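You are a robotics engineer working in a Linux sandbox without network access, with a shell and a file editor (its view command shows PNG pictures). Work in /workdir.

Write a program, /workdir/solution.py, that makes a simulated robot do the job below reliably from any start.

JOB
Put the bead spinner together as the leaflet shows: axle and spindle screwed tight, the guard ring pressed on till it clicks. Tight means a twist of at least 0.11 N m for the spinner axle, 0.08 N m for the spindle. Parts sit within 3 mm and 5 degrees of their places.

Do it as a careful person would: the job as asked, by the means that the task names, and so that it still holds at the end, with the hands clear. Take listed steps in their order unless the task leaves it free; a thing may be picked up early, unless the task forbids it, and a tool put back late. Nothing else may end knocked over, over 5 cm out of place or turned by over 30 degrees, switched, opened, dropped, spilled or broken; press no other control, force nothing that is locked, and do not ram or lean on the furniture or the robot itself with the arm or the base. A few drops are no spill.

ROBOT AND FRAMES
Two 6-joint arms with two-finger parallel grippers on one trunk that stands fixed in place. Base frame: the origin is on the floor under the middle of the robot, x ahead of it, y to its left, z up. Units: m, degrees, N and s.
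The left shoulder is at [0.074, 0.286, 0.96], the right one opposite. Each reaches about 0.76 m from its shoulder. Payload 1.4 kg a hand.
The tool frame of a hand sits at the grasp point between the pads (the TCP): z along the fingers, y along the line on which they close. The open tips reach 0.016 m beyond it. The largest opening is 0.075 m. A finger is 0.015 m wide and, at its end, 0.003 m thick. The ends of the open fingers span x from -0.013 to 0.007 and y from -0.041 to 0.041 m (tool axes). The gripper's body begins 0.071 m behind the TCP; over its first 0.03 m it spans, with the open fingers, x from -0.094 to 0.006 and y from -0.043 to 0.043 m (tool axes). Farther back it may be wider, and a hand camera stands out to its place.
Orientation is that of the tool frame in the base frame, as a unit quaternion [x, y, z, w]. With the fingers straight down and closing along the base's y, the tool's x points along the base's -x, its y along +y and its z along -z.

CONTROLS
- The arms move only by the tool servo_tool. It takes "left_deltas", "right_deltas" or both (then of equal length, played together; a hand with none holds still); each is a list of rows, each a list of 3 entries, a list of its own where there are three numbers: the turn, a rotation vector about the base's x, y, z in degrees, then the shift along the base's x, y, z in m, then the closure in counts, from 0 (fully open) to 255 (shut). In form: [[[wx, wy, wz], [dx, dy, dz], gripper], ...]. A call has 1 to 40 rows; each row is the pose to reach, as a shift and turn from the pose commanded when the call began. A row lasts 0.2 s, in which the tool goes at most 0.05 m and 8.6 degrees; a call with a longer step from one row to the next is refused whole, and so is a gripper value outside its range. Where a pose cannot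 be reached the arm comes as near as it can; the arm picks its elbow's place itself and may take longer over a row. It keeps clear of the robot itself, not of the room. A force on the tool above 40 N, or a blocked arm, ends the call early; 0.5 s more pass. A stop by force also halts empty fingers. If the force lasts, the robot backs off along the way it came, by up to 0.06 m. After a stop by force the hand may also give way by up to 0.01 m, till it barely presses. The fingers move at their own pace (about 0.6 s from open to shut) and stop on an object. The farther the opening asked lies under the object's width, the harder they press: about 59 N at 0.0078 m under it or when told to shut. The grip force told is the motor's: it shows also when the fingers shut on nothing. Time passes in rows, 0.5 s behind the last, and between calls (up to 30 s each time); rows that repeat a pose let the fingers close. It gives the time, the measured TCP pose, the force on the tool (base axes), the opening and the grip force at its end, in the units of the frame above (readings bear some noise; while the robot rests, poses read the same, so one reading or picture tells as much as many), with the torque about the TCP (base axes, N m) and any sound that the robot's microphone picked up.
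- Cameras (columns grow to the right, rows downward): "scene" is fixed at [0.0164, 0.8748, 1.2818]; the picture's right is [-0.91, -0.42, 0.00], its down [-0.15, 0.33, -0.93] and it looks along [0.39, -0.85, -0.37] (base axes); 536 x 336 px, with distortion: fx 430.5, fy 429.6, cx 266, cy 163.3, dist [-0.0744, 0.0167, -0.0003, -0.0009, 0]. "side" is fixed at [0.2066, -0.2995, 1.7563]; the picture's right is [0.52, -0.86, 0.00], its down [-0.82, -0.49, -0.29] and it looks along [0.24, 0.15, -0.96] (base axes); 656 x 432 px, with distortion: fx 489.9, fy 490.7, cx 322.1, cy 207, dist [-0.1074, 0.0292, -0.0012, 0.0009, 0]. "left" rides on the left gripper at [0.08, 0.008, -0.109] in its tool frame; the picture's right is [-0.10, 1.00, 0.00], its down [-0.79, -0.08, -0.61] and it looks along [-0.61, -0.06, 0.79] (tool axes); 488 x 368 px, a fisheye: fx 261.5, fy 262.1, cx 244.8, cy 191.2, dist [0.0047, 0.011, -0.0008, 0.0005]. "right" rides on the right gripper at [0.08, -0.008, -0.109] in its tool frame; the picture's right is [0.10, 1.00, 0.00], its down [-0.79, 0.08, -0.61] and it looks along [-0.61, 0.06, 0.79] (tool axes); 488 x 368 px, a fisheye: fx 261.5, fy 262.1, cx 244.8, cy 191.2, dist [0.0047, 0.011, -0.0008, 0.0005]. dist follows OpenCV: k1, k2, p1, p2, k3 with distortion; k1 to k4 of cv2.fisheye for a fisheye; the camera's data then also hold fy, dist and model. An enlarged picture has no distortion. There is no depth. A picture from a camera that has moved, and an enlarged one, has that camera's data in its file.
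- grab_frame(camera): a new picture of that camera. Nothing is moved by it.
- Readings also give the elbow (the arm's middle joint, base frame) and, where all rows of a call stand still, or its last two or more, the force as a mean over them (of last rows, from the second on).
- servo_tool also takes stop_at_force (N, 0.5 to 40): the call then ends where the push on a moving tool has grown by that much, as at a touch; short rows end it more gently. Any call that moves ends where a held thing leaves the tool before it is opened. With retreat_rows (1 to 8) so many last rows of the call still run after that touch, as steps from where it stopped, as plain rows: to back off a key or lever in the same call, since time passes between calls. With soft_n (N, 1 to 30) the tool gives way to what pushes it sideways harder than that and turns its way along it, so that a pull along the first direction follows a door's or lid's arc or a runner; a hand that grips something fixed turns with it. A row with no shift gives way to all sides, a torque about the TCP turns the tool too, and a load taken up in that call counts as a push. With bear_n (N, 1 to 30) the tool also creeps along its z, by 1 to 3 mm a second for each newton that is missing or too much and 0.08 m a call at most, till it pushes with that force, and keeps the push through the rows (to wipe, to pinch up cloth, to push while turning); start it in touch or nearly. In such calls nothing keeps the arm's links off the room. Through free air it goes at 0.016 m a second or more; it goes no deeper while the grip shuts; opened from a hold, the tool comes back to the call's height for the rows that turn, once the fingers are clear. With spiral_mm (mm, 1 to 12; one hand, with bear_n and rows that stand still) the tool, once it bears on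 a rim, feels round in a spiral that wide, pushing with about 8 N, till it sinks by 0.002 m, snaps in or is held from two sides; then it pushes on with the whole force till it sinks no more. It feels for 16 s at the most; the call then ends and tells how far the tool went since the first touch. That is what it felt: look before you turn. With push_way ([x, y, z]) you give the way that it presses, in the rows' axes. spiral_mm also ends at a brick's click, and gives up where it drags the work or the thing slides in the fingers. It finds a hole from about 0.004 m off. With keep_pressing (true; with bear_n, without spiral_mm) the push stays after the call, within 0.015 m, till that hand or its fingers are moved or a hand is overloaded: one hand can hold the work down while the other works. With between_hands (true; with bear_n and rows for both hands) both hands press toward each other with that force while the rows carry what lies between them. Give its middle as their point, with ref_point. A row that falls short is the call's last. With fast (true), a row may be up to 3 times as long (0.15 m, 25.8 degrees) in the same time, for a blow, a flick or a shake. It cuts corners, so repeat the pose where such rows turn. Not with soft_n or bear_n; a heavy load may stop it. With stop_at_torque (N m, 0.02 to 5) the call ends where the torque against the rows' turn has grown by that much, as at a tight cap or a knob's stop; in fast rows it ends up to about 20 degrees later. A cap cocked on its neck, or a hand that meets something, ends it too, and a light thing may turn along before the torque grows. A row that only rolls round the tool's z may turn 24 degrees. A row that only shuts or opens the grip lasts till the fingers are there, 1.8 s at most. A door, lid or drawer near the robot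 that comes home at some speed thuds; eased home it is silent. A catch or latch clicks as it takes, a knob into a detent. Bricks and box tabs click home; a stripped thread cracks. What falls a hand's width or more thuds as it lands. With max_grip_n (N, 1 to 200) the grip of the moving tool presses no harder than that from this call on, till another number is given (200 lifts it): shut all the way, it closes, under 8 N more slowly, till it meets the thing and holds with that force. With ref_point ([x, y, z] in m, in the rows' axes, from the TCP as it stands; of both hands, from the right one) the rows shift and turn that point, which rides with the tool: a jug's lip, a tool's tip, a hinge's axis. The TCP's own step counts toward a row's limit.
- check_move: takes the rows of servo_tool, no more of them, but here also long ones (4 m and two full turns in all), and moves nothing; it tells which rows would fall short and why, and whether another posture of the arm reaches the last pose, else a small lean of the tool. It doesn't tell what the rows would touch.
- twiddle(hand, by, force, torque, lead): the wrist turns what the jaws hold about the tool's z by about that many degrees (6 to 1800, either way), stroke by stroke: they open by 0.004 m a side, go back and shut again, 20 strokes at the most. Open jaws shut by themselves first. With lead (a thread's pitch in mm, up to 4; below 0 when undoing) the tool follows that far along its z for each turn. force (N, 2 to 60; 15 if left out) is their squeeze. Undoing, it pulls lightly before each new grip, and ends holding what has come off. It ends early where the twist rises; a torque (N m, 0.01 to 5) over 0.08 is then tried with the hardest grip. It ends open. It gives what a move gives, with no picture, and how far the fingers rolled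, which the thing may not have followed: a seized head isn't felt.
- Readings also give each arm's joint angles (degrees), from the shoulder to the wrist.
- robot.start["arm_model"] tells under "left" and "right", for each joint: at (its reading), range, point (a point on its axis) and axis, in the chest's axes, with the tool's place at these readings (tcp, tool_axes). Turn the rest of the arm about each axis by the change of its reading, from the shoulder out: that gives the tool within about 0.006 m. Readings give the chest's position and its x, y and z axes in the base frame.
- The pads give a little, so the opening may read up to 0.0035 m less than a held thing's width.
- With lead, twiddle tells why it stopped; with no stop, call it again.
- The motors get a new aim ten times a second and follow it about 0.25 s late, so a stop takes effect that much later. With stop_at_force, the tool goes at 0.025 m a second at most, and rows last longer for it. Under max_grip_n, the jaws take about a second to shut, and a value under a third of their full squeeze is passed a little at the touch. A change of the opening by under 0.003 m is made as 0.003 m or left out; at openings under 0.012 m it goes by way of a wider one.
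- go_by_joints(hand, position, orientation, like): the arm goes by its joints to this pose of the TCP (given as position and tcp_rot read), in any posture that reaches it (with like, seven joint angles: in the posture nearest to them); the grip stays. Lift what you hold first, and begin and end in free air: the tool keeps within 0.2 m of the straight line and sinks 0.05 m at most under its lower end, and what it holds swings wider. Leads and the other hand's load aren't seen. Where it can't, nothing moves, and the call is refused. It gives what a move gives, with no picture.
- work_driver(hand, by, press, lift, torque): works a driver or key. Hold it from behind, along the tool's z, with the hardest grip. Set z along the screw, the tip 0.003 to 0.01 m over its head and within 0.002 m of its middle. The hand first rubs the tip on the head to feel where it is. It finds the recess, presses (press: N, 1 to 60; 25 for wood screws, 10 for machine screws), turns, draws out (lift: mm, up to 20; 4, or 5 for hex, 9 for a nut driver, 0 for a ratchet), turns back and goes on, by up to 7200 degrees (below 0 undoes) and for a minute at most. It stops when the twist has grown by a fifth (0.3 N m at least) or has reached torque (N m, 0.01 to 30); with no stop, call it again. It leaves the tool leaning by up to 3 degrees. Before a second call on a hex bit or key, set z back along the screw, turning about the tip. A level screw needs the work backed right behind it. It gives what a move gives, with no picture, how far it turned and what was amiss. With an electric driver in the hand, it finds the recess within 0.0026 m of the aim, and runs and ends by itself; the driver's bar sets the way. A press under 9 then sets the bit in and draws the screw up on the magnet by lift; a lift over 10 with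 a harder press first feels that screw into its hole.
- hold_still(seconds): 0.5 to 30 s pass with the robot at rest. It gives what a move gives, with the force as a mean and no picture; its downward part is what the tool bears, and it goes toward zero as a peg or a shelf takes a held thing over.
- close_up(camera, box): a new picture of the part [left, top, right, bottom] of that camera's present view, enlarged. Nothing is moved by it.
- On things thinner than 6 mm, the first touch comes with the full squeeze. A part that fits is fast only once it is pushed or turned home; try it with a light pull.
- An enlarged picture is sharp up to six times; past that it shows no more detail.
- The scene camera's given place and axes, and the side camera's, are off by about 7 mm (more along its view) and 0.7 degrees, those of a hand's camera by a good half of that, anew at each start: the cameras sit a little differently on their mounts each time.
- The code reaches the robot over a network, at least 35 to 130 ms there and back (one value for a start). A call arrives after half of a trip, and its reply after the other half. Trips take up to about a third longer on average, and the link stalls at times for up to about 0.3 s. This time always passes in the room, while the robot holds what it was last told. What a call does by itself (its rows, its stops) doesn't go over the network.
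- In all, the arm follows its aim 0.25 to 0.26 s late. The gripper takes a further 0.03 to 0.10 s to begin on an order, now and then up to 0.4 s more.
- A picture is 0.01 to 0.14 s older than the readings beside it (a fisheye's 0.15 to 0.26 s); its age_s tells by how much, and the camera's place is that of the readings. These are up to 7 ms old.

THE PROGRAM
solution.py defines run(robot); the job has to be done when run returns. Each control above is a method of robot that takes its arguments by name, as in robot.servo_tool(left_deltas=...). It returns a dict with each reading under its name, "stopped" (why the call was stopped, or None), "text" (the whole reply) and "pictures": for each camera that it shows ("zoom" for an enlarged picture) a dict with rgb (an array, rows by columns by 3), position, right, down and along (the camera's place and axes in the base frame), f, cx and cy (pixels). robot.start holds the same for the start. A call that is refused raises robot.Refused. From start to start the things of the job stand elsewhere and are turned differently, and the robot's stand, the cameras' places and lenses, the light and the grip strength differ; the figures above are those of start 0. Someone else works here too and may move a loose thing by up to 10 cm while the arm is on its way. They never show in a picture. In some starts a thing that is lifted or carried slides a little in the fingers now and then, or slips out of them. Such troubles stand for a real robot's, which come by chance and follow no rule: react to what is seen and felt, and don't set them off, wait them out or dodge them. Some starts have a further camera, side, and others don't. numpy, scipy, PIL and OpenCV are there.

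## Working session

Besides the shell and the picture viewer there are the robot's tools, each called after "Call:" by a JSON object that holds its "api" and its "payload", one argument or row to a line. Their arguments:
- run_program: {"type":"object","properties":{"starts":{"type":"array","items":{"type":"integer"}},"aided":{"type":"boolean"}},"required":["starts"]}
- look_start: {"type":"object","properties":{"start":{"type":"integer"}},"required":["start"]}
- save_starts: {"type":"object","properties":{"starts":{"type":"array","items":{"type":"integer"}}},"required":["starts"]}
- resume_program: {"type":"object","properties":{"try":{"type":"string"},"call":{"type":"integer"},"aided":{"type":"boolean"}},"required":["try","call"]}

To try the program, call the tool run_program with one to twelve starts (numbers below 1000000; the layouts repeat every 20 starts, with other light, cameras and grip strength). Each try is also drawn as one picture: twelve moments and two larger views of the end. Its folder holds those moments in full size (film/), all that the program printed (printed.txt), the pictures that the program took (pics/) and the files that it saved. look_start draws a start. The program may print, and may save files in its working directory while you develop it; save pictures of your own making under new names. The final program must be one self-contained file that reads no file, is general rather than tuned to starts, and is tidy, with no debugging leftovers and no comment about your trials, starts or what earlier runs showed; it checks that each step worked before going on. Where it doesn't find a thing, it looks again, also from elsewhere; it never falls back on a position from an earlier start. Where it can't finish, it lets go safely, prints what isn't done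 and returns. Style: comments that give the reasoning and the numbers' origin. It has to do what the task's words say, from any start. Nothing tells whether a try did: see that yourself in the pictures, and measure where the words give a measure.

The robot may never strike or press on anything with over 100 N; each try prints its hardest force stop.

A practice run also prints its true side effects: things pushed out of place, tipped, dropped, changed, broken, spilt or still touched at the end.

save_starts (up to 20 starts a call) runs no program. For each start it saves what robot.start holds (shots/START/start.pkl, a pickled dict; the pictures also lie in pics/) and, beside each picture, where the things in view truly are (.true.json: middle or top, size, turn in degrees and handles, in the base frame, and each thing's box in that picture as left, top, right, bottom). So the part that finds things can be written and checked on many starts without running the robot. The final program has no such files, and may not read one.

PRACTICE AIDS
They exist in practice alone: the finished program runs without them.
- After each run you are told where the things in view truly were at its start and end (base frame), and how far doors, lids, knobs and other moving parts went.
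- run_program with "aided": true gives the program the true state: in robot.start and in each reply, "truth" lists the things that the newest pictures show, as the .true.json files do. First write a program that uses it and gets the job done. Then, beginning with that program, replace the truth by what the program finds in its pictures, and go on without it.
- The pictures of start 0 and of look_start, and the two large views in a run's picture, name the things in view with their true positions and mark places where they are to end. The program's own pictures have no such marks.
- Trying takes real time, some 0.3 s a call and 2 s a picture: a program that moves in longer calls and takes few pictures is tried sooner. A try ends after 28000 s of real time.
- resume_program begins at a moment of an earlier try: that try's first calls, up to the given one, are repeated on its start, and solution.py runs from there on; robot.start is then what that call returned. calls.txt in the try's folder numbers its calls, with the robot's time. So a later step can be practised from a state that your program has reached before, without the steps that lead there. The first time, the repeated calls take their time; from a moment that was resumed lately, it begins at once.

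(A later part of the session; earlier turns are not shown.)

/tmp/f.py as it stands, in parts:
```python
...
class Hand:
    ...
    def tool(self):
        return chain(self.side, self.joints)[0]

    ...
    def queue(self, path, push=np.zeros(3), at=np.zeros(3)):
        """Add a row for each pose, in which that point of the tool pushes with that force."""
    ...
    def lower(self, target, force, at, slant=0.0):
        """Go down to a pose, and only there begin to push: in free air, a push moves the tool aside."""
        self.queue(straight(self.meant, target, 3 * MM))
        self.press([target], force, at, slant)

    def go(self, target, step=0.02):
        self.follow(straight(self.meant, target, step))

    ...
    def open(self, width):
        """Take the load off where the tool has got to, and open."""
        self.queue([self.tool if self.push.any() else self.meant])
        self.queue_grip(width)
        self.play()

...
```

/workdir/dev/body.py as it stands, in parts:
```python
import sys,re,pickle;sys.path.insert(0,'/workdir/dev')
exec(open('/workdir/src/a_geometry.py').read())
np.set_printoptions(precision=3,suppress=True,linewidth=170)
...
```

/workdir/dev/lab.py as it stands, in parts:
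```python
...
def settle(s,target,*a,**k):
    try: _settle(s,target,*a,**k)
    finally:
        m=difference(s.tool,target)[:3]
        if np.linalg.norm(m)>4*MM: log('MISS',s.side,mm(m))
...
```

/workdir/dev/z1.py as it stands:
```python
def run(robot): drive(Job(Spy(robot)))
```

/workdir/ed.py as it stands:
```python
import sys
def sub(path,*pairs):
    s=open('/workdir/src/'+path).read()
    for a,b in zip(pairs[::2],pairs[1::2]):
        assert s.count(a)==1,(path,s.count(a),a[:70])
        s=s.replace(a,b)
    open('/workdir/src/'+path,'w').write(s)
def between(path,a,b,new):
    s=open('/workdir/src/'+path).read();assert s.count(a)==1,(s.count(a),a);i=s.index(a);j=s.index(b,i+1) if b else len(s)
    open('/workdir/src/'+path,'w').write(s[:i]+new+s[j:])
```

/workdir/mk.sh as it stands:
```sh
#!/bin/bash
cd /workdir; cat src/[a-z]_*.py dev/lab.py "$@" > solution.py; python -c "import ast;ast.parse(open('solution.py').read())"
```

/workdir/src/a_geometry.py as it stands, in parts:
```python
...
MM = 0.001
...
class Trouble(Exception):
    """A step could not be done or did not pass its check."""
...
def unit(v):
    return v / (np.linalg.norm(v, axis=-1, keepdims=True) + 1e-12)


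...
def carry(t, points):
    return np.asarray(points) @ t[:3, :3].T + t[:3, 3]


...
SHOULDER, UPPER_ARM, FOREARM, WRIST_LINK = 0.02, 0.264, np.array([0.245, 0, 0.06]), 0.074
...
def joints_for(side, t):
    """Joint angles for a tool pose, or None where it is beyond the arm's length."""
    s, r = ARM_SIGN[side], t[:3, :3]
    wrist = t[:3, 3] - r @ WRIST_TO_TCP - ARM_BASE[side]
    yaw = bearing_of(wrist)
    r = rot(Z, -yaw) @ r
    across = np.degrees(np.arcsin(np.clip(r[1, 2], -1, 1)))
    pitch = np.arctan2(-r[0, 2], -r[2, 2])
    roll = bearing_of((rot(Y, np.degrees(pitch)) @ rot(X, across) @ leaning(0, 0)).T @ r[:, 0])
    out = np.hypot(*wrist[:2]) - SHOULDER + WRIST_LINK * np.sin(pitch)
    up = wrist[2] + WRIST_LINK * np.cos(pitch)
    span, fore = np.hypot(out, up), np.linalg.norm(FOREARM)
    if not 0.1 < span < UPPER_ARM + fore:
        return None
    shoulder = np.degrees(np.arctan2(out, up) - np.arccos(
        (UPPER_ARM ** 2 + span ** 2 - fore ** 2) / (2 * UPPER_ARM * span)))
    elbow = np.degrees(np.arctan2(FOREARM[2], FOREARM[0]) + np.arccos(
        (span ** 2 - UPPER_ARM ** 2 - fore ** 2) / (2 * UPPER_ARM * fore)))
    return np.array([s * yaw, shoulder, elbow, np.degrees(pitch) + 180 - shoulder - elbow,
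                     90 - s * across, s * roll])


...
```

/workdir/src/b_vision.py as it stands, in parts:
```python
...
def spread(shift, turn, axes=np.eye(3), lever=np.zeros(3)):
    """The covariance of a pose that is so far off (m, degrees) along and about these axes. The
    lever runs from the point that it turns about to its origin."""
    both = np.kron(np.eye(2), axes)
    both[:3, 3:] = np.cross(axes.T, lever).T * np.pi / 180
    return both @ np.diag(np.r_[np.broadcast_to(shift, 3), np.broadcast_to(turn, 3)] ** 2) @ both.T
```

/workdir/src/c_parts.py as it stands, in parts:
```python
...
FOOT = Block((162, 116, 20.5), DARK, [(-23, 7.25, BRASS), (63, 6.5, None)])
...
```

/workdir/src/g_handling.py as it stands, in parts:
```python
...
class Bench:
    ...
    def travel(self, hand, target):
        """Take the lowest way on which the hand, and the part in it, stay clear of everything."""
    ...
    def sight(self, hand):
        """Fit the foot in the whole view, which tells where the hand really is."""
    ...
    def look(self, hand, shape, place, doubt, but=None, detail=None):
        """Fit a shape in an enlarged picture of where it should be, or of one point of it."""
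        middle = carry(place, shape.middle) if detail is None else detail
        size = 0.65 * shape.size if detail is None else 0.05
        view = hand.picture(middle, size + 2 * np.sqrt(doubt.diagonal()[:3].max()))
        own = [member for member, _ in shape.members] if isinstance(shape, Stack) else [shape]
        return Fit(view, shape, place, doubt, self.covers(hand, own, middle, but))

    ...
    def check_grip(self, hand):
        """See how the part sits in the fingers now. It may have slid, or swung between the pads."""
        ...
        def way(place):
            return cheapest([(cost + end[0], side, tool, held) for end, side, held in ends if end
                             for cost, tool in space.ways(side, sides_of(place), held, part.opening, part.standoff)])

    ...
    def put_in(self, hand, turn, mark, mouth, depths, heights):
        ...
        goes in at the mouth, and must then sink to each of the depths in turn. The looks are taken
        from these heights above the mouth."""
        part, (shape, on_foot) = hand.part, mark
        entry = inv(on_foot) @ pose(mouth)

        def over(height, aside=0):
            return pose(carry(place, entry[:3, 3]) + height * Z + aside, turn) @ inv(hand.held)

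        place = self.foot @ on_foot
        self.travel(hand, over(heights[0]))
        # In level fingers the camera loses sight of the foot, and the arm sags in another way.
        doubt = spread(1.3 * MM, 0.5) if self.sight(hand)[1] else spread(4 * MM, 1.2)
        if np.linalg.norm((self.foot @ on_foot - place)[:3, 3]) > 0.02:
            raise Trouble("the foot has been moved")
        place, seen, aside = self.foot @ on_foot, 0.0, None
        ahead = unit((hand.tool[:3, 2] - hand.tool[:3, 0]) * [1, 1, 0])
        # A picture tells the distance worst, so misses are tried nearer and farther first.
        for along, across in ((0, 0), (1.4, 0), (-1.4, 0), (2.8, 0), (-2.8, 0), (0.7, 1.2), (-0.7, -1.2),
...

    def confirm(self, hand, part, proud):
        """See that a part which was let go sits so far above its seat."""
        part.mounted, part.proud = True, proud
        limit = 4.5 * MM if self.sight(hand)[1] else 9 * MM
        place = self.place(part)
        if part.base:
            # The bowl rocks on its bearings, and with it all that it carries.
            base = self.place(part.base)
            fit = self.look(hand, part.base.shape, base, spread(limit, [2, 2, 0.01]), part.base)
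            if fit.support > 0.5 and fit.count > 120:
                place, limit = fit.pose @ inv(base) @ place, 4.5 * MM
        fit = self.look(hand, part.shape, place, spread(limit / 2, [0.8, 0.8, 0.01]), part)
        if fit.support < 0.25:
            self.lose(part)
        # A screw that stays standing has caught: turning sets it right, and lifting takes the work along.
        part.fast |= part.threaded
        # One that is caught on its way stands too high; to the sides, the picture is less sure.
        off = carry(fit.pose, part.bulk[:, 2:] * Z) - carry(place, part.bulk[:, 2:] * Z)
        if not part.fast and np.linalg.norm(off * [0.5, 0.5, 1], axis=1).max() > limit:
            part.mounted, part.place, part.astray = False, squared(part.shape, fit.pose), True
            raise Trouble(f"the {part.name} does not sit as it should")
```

View /workdir/v/f228.png

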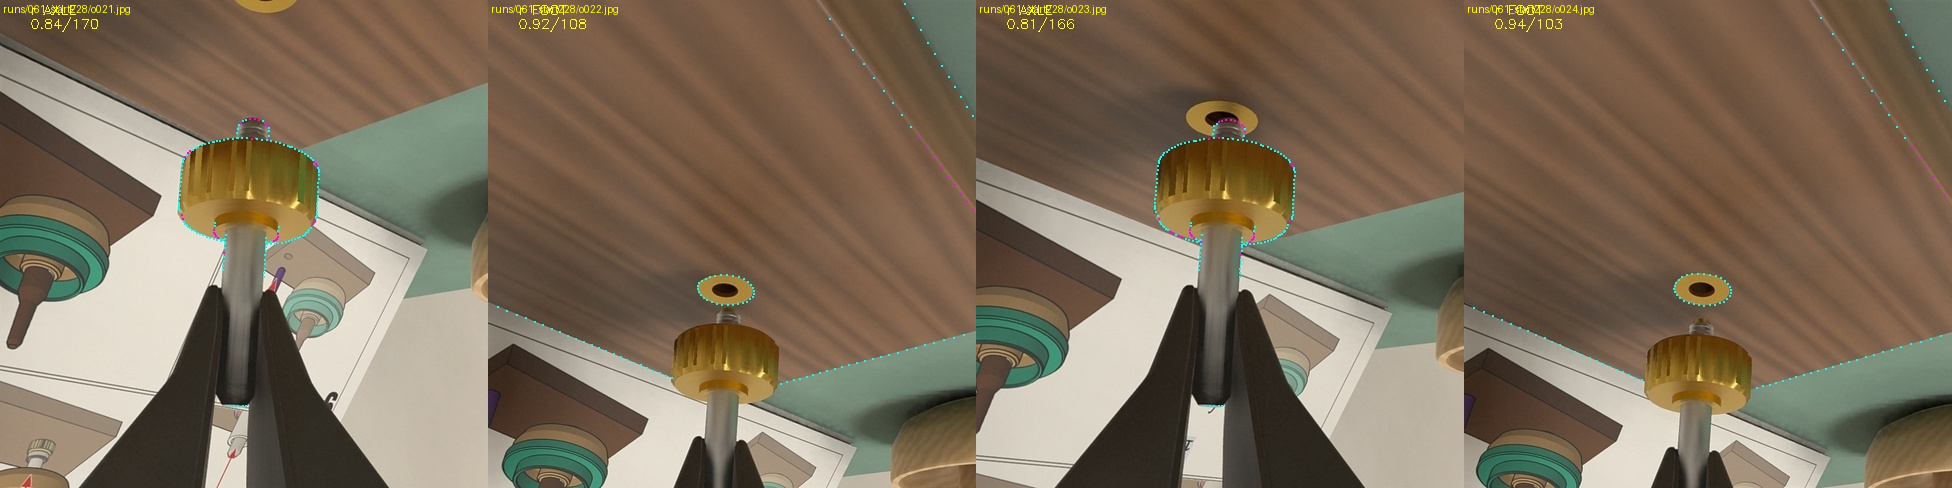

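```bash
cd /workdir && python - <<'EOF'
exec(open('/workdir/ed.py').read())
sub('a_geometry.py',
"""    if not 0.1 < span < UPPER_ARM + fore:
        return None
""",
"""    if not 0.1 < span < UPPER_ARM + fore + 2 * MM:
        return None
    span = min(span, UPPER_ARM + fore - 1e-6)        # a stretched arm may read a little too long
""")
between('g_handling.py', "        place = self.foot @ on_foot\n        self.travel(hand, over(heights[0]))", "    def confirm(",
'''        def look_from(height):
            """Bring the poses of part and mark up to date, and give how well the mark fits."""
            nonlocal place, seen, doubt
            self.check_grip(hand)
            hand.settle(over(height))
            for wider in (False,) if seen else (False, True):
                fit = self.look(hand, shape, place, doubt + wider * spread(4 * MM, 0),
                                detail=carry(place, entry[:3, 3]) if shape is FOOT else None)
                if fit.support > (0.55 if shape is FOOT else 0.38) + 0.2 * (wider or fit.surprise > 4):
                    place, seen, doubt = fit.pose, fit.support, spread(1 * MM, 0.5)
                    break
            return fit.support

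        place = self.foot @ on_foot
        self.travel(hand, over(heights[0]))
        # In level fingers the camera loses sight of the foot, and the arm sags in another way.
        doubt = spread(1.3 * MM, 0.5) if self.sight(hand)[1] else spread(4 * MM, 1.2)
        if np.linalg.norm((self.foot @ on_foot - place)[:3, 3]) > 0.02:
            raise Trouble("the foot has been moved")
        place, seen = self.foot @ on_foot, 0.0
        for height in heights:
            look_from(height)
        if not seen:
            raise Trouble(f"the place for the {part.name} is not to be seen")
        ahead = unit((hand.tool[:3, 2] - hand.tool[:3, 0]) * [1, 1, 0])
        # A picture tells the distance worst, so misses are tried nearer and farther first.
        for along, across in ((0, 0), (1.4, 0), (-1.4, 0), (2.8, 0), (-2.8, 0), (0.7, 1.2), (-0.7, -1.2),
                              (0.7, -1.2), (-0.7, 1.2)):
            aside, seen_before = (along * ahead + across * np.cross(Z, ahead)) * MM, seen
            hand.settle(over(2.5 * MM, aside), 0.6 * MM, 0.01)
            for depth in depths:
                hand.lower(over(-depth, aside), 1.5, hand.held[:3, 3])
                if (hand.tool @ hand.held - place @ entry)[2, 3] > -0.6 * depth:
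                    break
            else:
                return
            hand.queue([hand.meant])
            hand.go(over(5 * MM, aside), 3 * MM)
            # A thread that had caught after all has taken the mark up with it, out of its place.
            if look_from(heights[-1]) < 0.65 * seen_before and part.threaded:
                return hand.lower(over(-depths[-1], aside), 1.5, hand.held[:3, 3])
        raise Trouble(f"the {part.name} does not go in")

''')
EOF
sed -n '/def put_in/,/def confirm/p' src/g_handling.py | head -n 16; sed -n '/def put_in/,/def confirm/p' src/g_handling.py | tail -n 4; cat src/e_finding.py; cat dev/t44.py dev/t46.py
```

```text
    def put_in(self, hand, turn, mark, mouth, depths, heights):
        """Bring the held part over a point on the foot, turned so, and lower it till it has gone in.

        The mark is what the camera steers by, as (shape, pose on the foot). The part's lower end
        goes in at the mouth, and must then sink to each of the depths in turn. The looks are taken
        from these heights above the mouth."""
        part, (shape, on_foot) = hand.part, mark
        entry = inv(on_foot) @ pose(mouth)

        def over(height, aside=0):
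            return pose(carry(place, entry[:3, 3]) + height * Z + aside, turn) @ inv(hand.held)

        def look_from(height):
            """Bring the poses of part and mark up to date, and give how well the mark fits."""
            nonlocal place, seen, doubt
            self.check_grip(hand)
                return hand.lower(over(-depths[-1], aside), 1.5, hand.held[:3, 3])
        raise Trouble(f"the {part.name} does not go in")

    def confirm(self, hand, part, proud):


# ---------------------------------------------------------------- finding things on the table

def plan_grid(cell):
    """The part of the table's plane that the arms can work on."""
    return np.stack(np.meshgrid(np.arange(0.15, 0.78, cell), np.arange(-0.6, 0.46, cell), TABLE,
                                indexing="ij"), -1)[:, :, 0]


CELL = 2 * MM
PLAN = plan_grid(CELL)


def resting(shape, tilt=0):
    """A shape that rests on the table over the origin, tipped toward +x."""
    r = rot(Y, tilt)
    low = (shape.surface(CELL)[0] @ r[2]).min()
    return pose((TABLE - low) * Z - r @ shape.middle * [1, 1, 0], r)


def is_round(shape, place):
    """Whether a thing looks the same from all sides, as a turned part does that stands upright."""
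    return isinstance(shape, Lathe) and place[2, 2] > 0.9


def ground(boards, points):
    """The table, or the top of one of the boards, under these points."""
    under = points * [1, 1, 0]
    for board, place in boards:
        under[(abs(carry(inv(place), points)) < board.half + 3 * MM)[..., :2].all(-1), 2] = board.height
    return under


def squared(shape, place, upright=25):
    """A turned part's pose without the roll about its own axis, which no picture shows: one that
    is tilted by less than so many degrees is set upright, and any other gets its x downward."""
    if isinstance(shape, Block):
        return pose(place[:3, 3], rot(Z, bearing_of(place[:3, 0])))
    axis = place[:3, 2]
    r = np.eye(3) if angle(axis, Z) < upright else rot(Z, bearing_of(axis)) @ rot(Y, angle(axis, Z))
    return pose(carry(place, shape.middle) - r @ shape.middle, r)


def at_rest(shape, rest, place, boards):
    """A resting pose, moved to lie under this pose and turned to its heading."""
    heading = bearing_of(place[:3, 2]) if rest[2, 2] < 0.9 else 0
    return pose(ground(boards, carry(place, shape.middle)), rot(Z, heading)) @ rest


def telling_colours(shape):
    """Polished steel mirrors what is around it, so its grey tells little."""
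    return set(shape.colours) - {GREY} or {GREY}


def stencils(shape, rest):
    """For each colour of a resting shape, a filter that answers to that colour where the shape
    has it from above, and to its lack around the shape; and the mean height of what shows."""
    p, colours = shape.surface(CELL / 2)
    p = carry(rest, p)
    order, half = np.argsort(p[:, 2]), int(shape.size / 2 / CELL) + 6
    top = np.full((2 * half + 1,) * 2, -1)
    top[tuple(np.round(p[order, :2] / CELL).astype(int).T + half)] = order
    away = distance_transform_edt(top < 0)
    around = (away > 1.5) & (away < 4.5)
    masks = {colour: (top >= 0) & (colours[top] == colour)
             for colour in (telling_colours(shape) if is_round(shape, rest) else set(colours))}
    return ({colour: np.float32(mask / mask.sum() - 0.8 * around / around.sum())
             for colour, mask in masks.items() if mask.sum() > 15}, p[top[top >= 0], 2].mean())


def sightings(view, shape, rest, others, under):
    """The likeliest places of a shape that rests so, by its colours, as (score, pose)."""
    filters, level = stencils(shape, rest)
    uv, mask = view.pixels(under + level * Z), view.without(others)
    maps = {colour: sample(np.float32(likeness(view.features, colour) * mask), uv, cv2.BORDER_CONSTANT)
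            for colour in filters}
    headings = [0] if is_round(shape, rest) else range(0, 360, 12)
    scores = []
    for heading in headings:
        scores.append(0)
        for colour, kernel in filters.items():
            spin = cv2.getRotationMatrix2D((len(kernel) // 2,) * 2, heading, 1)
            scores[-1] += cv2.filter2D(maps[colour], -1, cv2.warpAffine(kernel, spin, kernel.shape))
    best, found = np.max(scores, axis=0) / len(filters), []
    for _ in range(3):
        i, j = np.unravel_index(best.argmax(), best.shape)
        if best[i, j] < 0.12:
            break
        heading = headings[np.argmax([score[i, j] for score in scores])]
        found.append((best[i, j], pose(under[i, j], rot(Z, heading)) @ rest))
        best[np.linalg.norm(PLAN - PLAN[i, j], axis=2) < 0.6 * shape.size] = 0
    return found


def rest_spread(shape, place, shift, rise):
    """How far off a resting part may be: mostly along the table, and in its heading."""
    return spread([shift, shift, rise], [1, 1, 0.01 if is_round(shape, place) else min(8, 2 * shift / MM)])


def free_fit(view, shape, place, earlier=None):
    """A fit of a part that may be tilted in any way, near a pose or an earlier fit in another view."""
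    def fit_near(place, shift, tilt):
        return Fit(view, shape, place, spread(shift, [tilt, tilt, 0.01], place[:3, :3], -place[:3, :3] @ shape.middle))

    if earlier and earlier.support > 0.45:
        return Fit(view, shape, earlier.pose, np.linalg.inv(earlier.information + earlier.prior) + spread(3 * MM, 1.5))
    middle = carry(place, shape.middle)
    guesses = [place] + [raised(turned(place, rot(axis, 20), middle), 0.1 * shape.size) for axis in (X, Y, -X, -Y)]
    return max((fit_near(fit_near(guess, 8 * MM, 12).pose, 3 * MM, 4) for guess in guesses), key=lambda fit: fit.support)


def search(views, shape, rests, others=(), boards=(), astray=False, rise=2 * MM):
    """The best fit of a shape in any of the views, with its merit; None if nothing is like it.
    Only a part that has gone astray is looked for on the boards too, or leaning on something."""
    under = ground(boards if astray else (), PLAN)
    seen = [(score, place, view) for view in views for rest in rests
            for score, place in sightings(view, shape, rest, others, under)
            if astray or not ground(boards, carry(place, shape.middle))[2]]
    fits = []
    for rank, (score, place, view) in enumerate(sorted(seen, key=lambda s: -s[0])[:16 if astray else 8]):
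        fit = Fit(view, shape, place, rest_spread(shape, place, 4 * MM + rise, rise))
        # A small outline that is free to tilt fits almost anywhere.
        if astray and shape.size > 0.08 and rank < 4 and fit.support < 0.6:
            fit = free_fit(view, shape, place)
        # What really is there shows at the same place from elsewhere.
        witnesses = {id(other) for _, there, other in seen
                     if np.linalg.norm(carry(there, shape.middle) - carry(place, shape.middle)) < 0.02}
        fit.merit = (fit.support + score) / 2 * ramp(fit.count, 8, 24) + astray * 0.05 * (len(witnesses) - 2)
        fits.append(fit)
    return max(fits, key=lambda fit: fit.merit, default=None)


def stands_at(views, shape, place, covers):
    """How sure it is that a part stands about there, by its outline and by its telling colour in the
    second best of the views; and just where it stands."""
    points, colours = shape.surface(max(MM, shape.size / 25))
    colour, found = min(telling_colours(shape)), []
    for view in views:
        fit = Fit(view, shape, place, rest_spread(shape, place, 3 * MM, 1.5 * MM), covers)
        eye, p = view.camera[:3, 3], carry(fit.pose, points[colours == colour])
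        p = p[view.shows(p) & ~hidden(p + MM * unit(eye - p), eye, [(shape, fit.pose), *covers])]
        match = likeness(sample(view.features, view.pixels(p)[None]), colour).mean() if len(p) else 0
        found.append((np.sqrt(fit.support * match) * ramp(fit.count, 6, 14), fit.pose))
    found.sort(key=lambda one: -one[0])
    return found[1][0], shifted(place, (found[0][1] - place)[:3, 3] * [1, 1, 0])


HOOK_TURNS = np.arange(0, 360, 1.5)


def hook_scores(view, place):
    """For each turn of the needle's hook from the x axis of its handle's pose, the mm of wire that
    it accounts for. Polished wire has no colour of its own: it is a thin line unlike both its sides."""
    image, pixel = np.log(view.rgb + 12), view.pixel_size(carry(place, HOOK[0])) / MM
    shifts = np.stack(np.meshgrid(*[np.arange(-3, 3.1, 0.2)] * 2), -1).reshape(-1, 2) / pixel
    doubt = 0.2 * ((shifts * pixel) ** 2).sum(1)

    def worth(points, weight):
        uv = view.pixels(points)
        along = np.gradient(uv, axis=0)
        across = unit(along)[:, None, ::-1] * [1, -1] * 1.1 / pixel
        mid, *sides = (sample(image, uv[:, None] + shifts + k * across) for k in (0, -1, 1))
        a, b = (mid - side for side in sides)
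        ridge = np.sqrt(np.maximum((a * b).sum(2), 0))
        length = np.linalg.norm(along, axis=1) * pixel * weight * view.shows(points)
        return length @ (ridge / np.hypot(ridge, 0.2) - 0.3)

    stem = carry(place, STEM)
    stem_worth, near_stem = worth(stem[-20:], 1) - doubt, cKDTree(view.pixels(stem))
    scores = []
    for turn in HOOK_TURNS:
        hook = carry(place @ pose(r=rot(Z, turn)), HOOK)
        apart = ramp(near_stem.query(view.pixels(hook))[0] * pixel, 0.6, 1.4)
        scores.append((worth(hook, apart) + stem_worth).max() - stem_worth.max())
    return np.array(scores)


def clutter(views, known):
    """Points on whatever else stands on the table, and the table's front and left edges.

    Space is free where some view sees the green top through it. What is never seen free counts
    as 85 mm high, like the tallest parts of the other kit, and rises toward the middle of a wide
    patch as a leaning leaflet does."""
    cell, heights = 6 * MM, np.arange(0, 0.09, 0.01)
    grid = plan_grid(cell)
    free = np.zeros((len(heights), *grid.shape[:2]), bool)
    for view in views:
        green = (likeness(view.features, "table") > 0.3) & (view.rgb[..., 1] > 25)
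        clear = cv2.erode(np.float32(green | (view.without(known) == 0)), np.ones((4, 4)))
        near = np.linalg.norm(grid - view.camera[:3, 3], axis=2) < 0.56
        for layer, height in zip(free, heights):
            layer |= near & (sample(clear, view.pixels(grid + height * Z), cv2.BORDER_CONSTANT) > 0.5)
    top = grid[cv2.morphologyEx(np.uint8(free[0]), cv2.MORPH_OPEN, np.ones((5, 5))) > 0]
    front, left = np.percentile(top[:, 0], 1), np.percentile(top[:, 1], 99.5)
    tall = np.maximum(0.085, 1.3 * cell * distance_transform_edt(~free[0]))
    height = np.where(free.any(0), heights[free.argmax(0)], tall)
    height *= (grid[..., 0] > front + 0.02) & (grid[..., 1] < left - 0.02)
    height = cv2.dilate(height, np.ones((3, 3)))       # views that disagree eat into a thing
    lowest_beside = cv2.erode(height, np.ones((3, 3)))
    points = [grid[(z <= height) & (z > lowest_beside - cell) & (height > 0)] + z * Z
              for z in np.arange(cell, 0.27, cell)]
    return np.vstack(points), front, left
exec(open('/workdir/dev/t15.py').read().split('class Stop')[0])
_s=search
def search(views,shape,rests,others=(),boards=(),astray=False,**k):
    f=_s(views,shape,rests,others,boards,astray,**k)
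    if astray: out.append('%s %.2f/%.2f/%d'%(shape_name(shape)[:4],f.merit,f.support,f.count) if f else 'none');FITS.append(f)
    return f
FITS=[];ims=[]
for path in sys.argv[1:]:
    d=restore(path);j=load(path);out=[];t0=time.time()
    P=[p for p in j.parts if p.astray and not p.mounted and not j.holder(p)]
    if not P: continue
    for p in P:
        p.place=None;j.find(d['views'],p)
        out.append(p.name+' '+('None' if p.place is None else '%s t%d'%(np.int32(mm(carry(p.place,p.shape.middle))),angle(p.place[:3,2],Z))))
        out+=['T%s t%d'%(t['centre'],t['tilt']) for t in d['truth'].get(TRUE[p.name],[])]
    print(path[5:-4],' | '.join(out),'%.0fs'%(time.time()-t0),flush=True)
for f in FITS:
    if f:
        im=overlay([f],2);uv=np.int32(f.view.pixels(carry(f.pose,f.shape.middle))*2).clip(0,[975,735])
        ims.append(np.pad(im,((150,150),(150,150),(0,0)))[uv[1]:uv[1]+300,uv[0]:uv[0]+300])
while len(ims)%6: ims.append(ims[0]*0)
if ims: cv2.imwrite(os.environ.get('OUT','v/a.png'),np.vstack([np.hstack(ims[i:i+6]) for i in range(0,len(ims),6)])[...,::-1])
exec(open('/workdir/dev/t15.py').read().split("if __name__")[0])
for path in sys.argv[1:]:
    d=restore(path);j=load(path);out=[];t0=time.time()
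    for p in [p for p in j.parts if p.astray and not p.mounted and not j.holder(p)]:
        p.place=None;j.find(d['views'],p);j.clutter,j.front,j.left=clutter(d['views'],j.things())
        if os.environ.get('TILT'): p.place=at_rest(p.shape,p.rests[2],p.place,j.boards())
        out.append('%s %s t%d'%(p.name,np.int32(mm(carry(p.place,p.shape.middle))),angle(p.place[:3,2],Z)))
        try:
            if p is j.axle and p.place[2,2]<.5: j.stand_axle_up()
            else: j.fetch(p)
        except Trouble as e: out.append(str(e))
    print(path[5:-4],' | '.join(out),round(time.time()-t0),flush=True)
```

```bash
cd /workdir && ./mk.sh dev/z1.py
```

```text
(no output)
```

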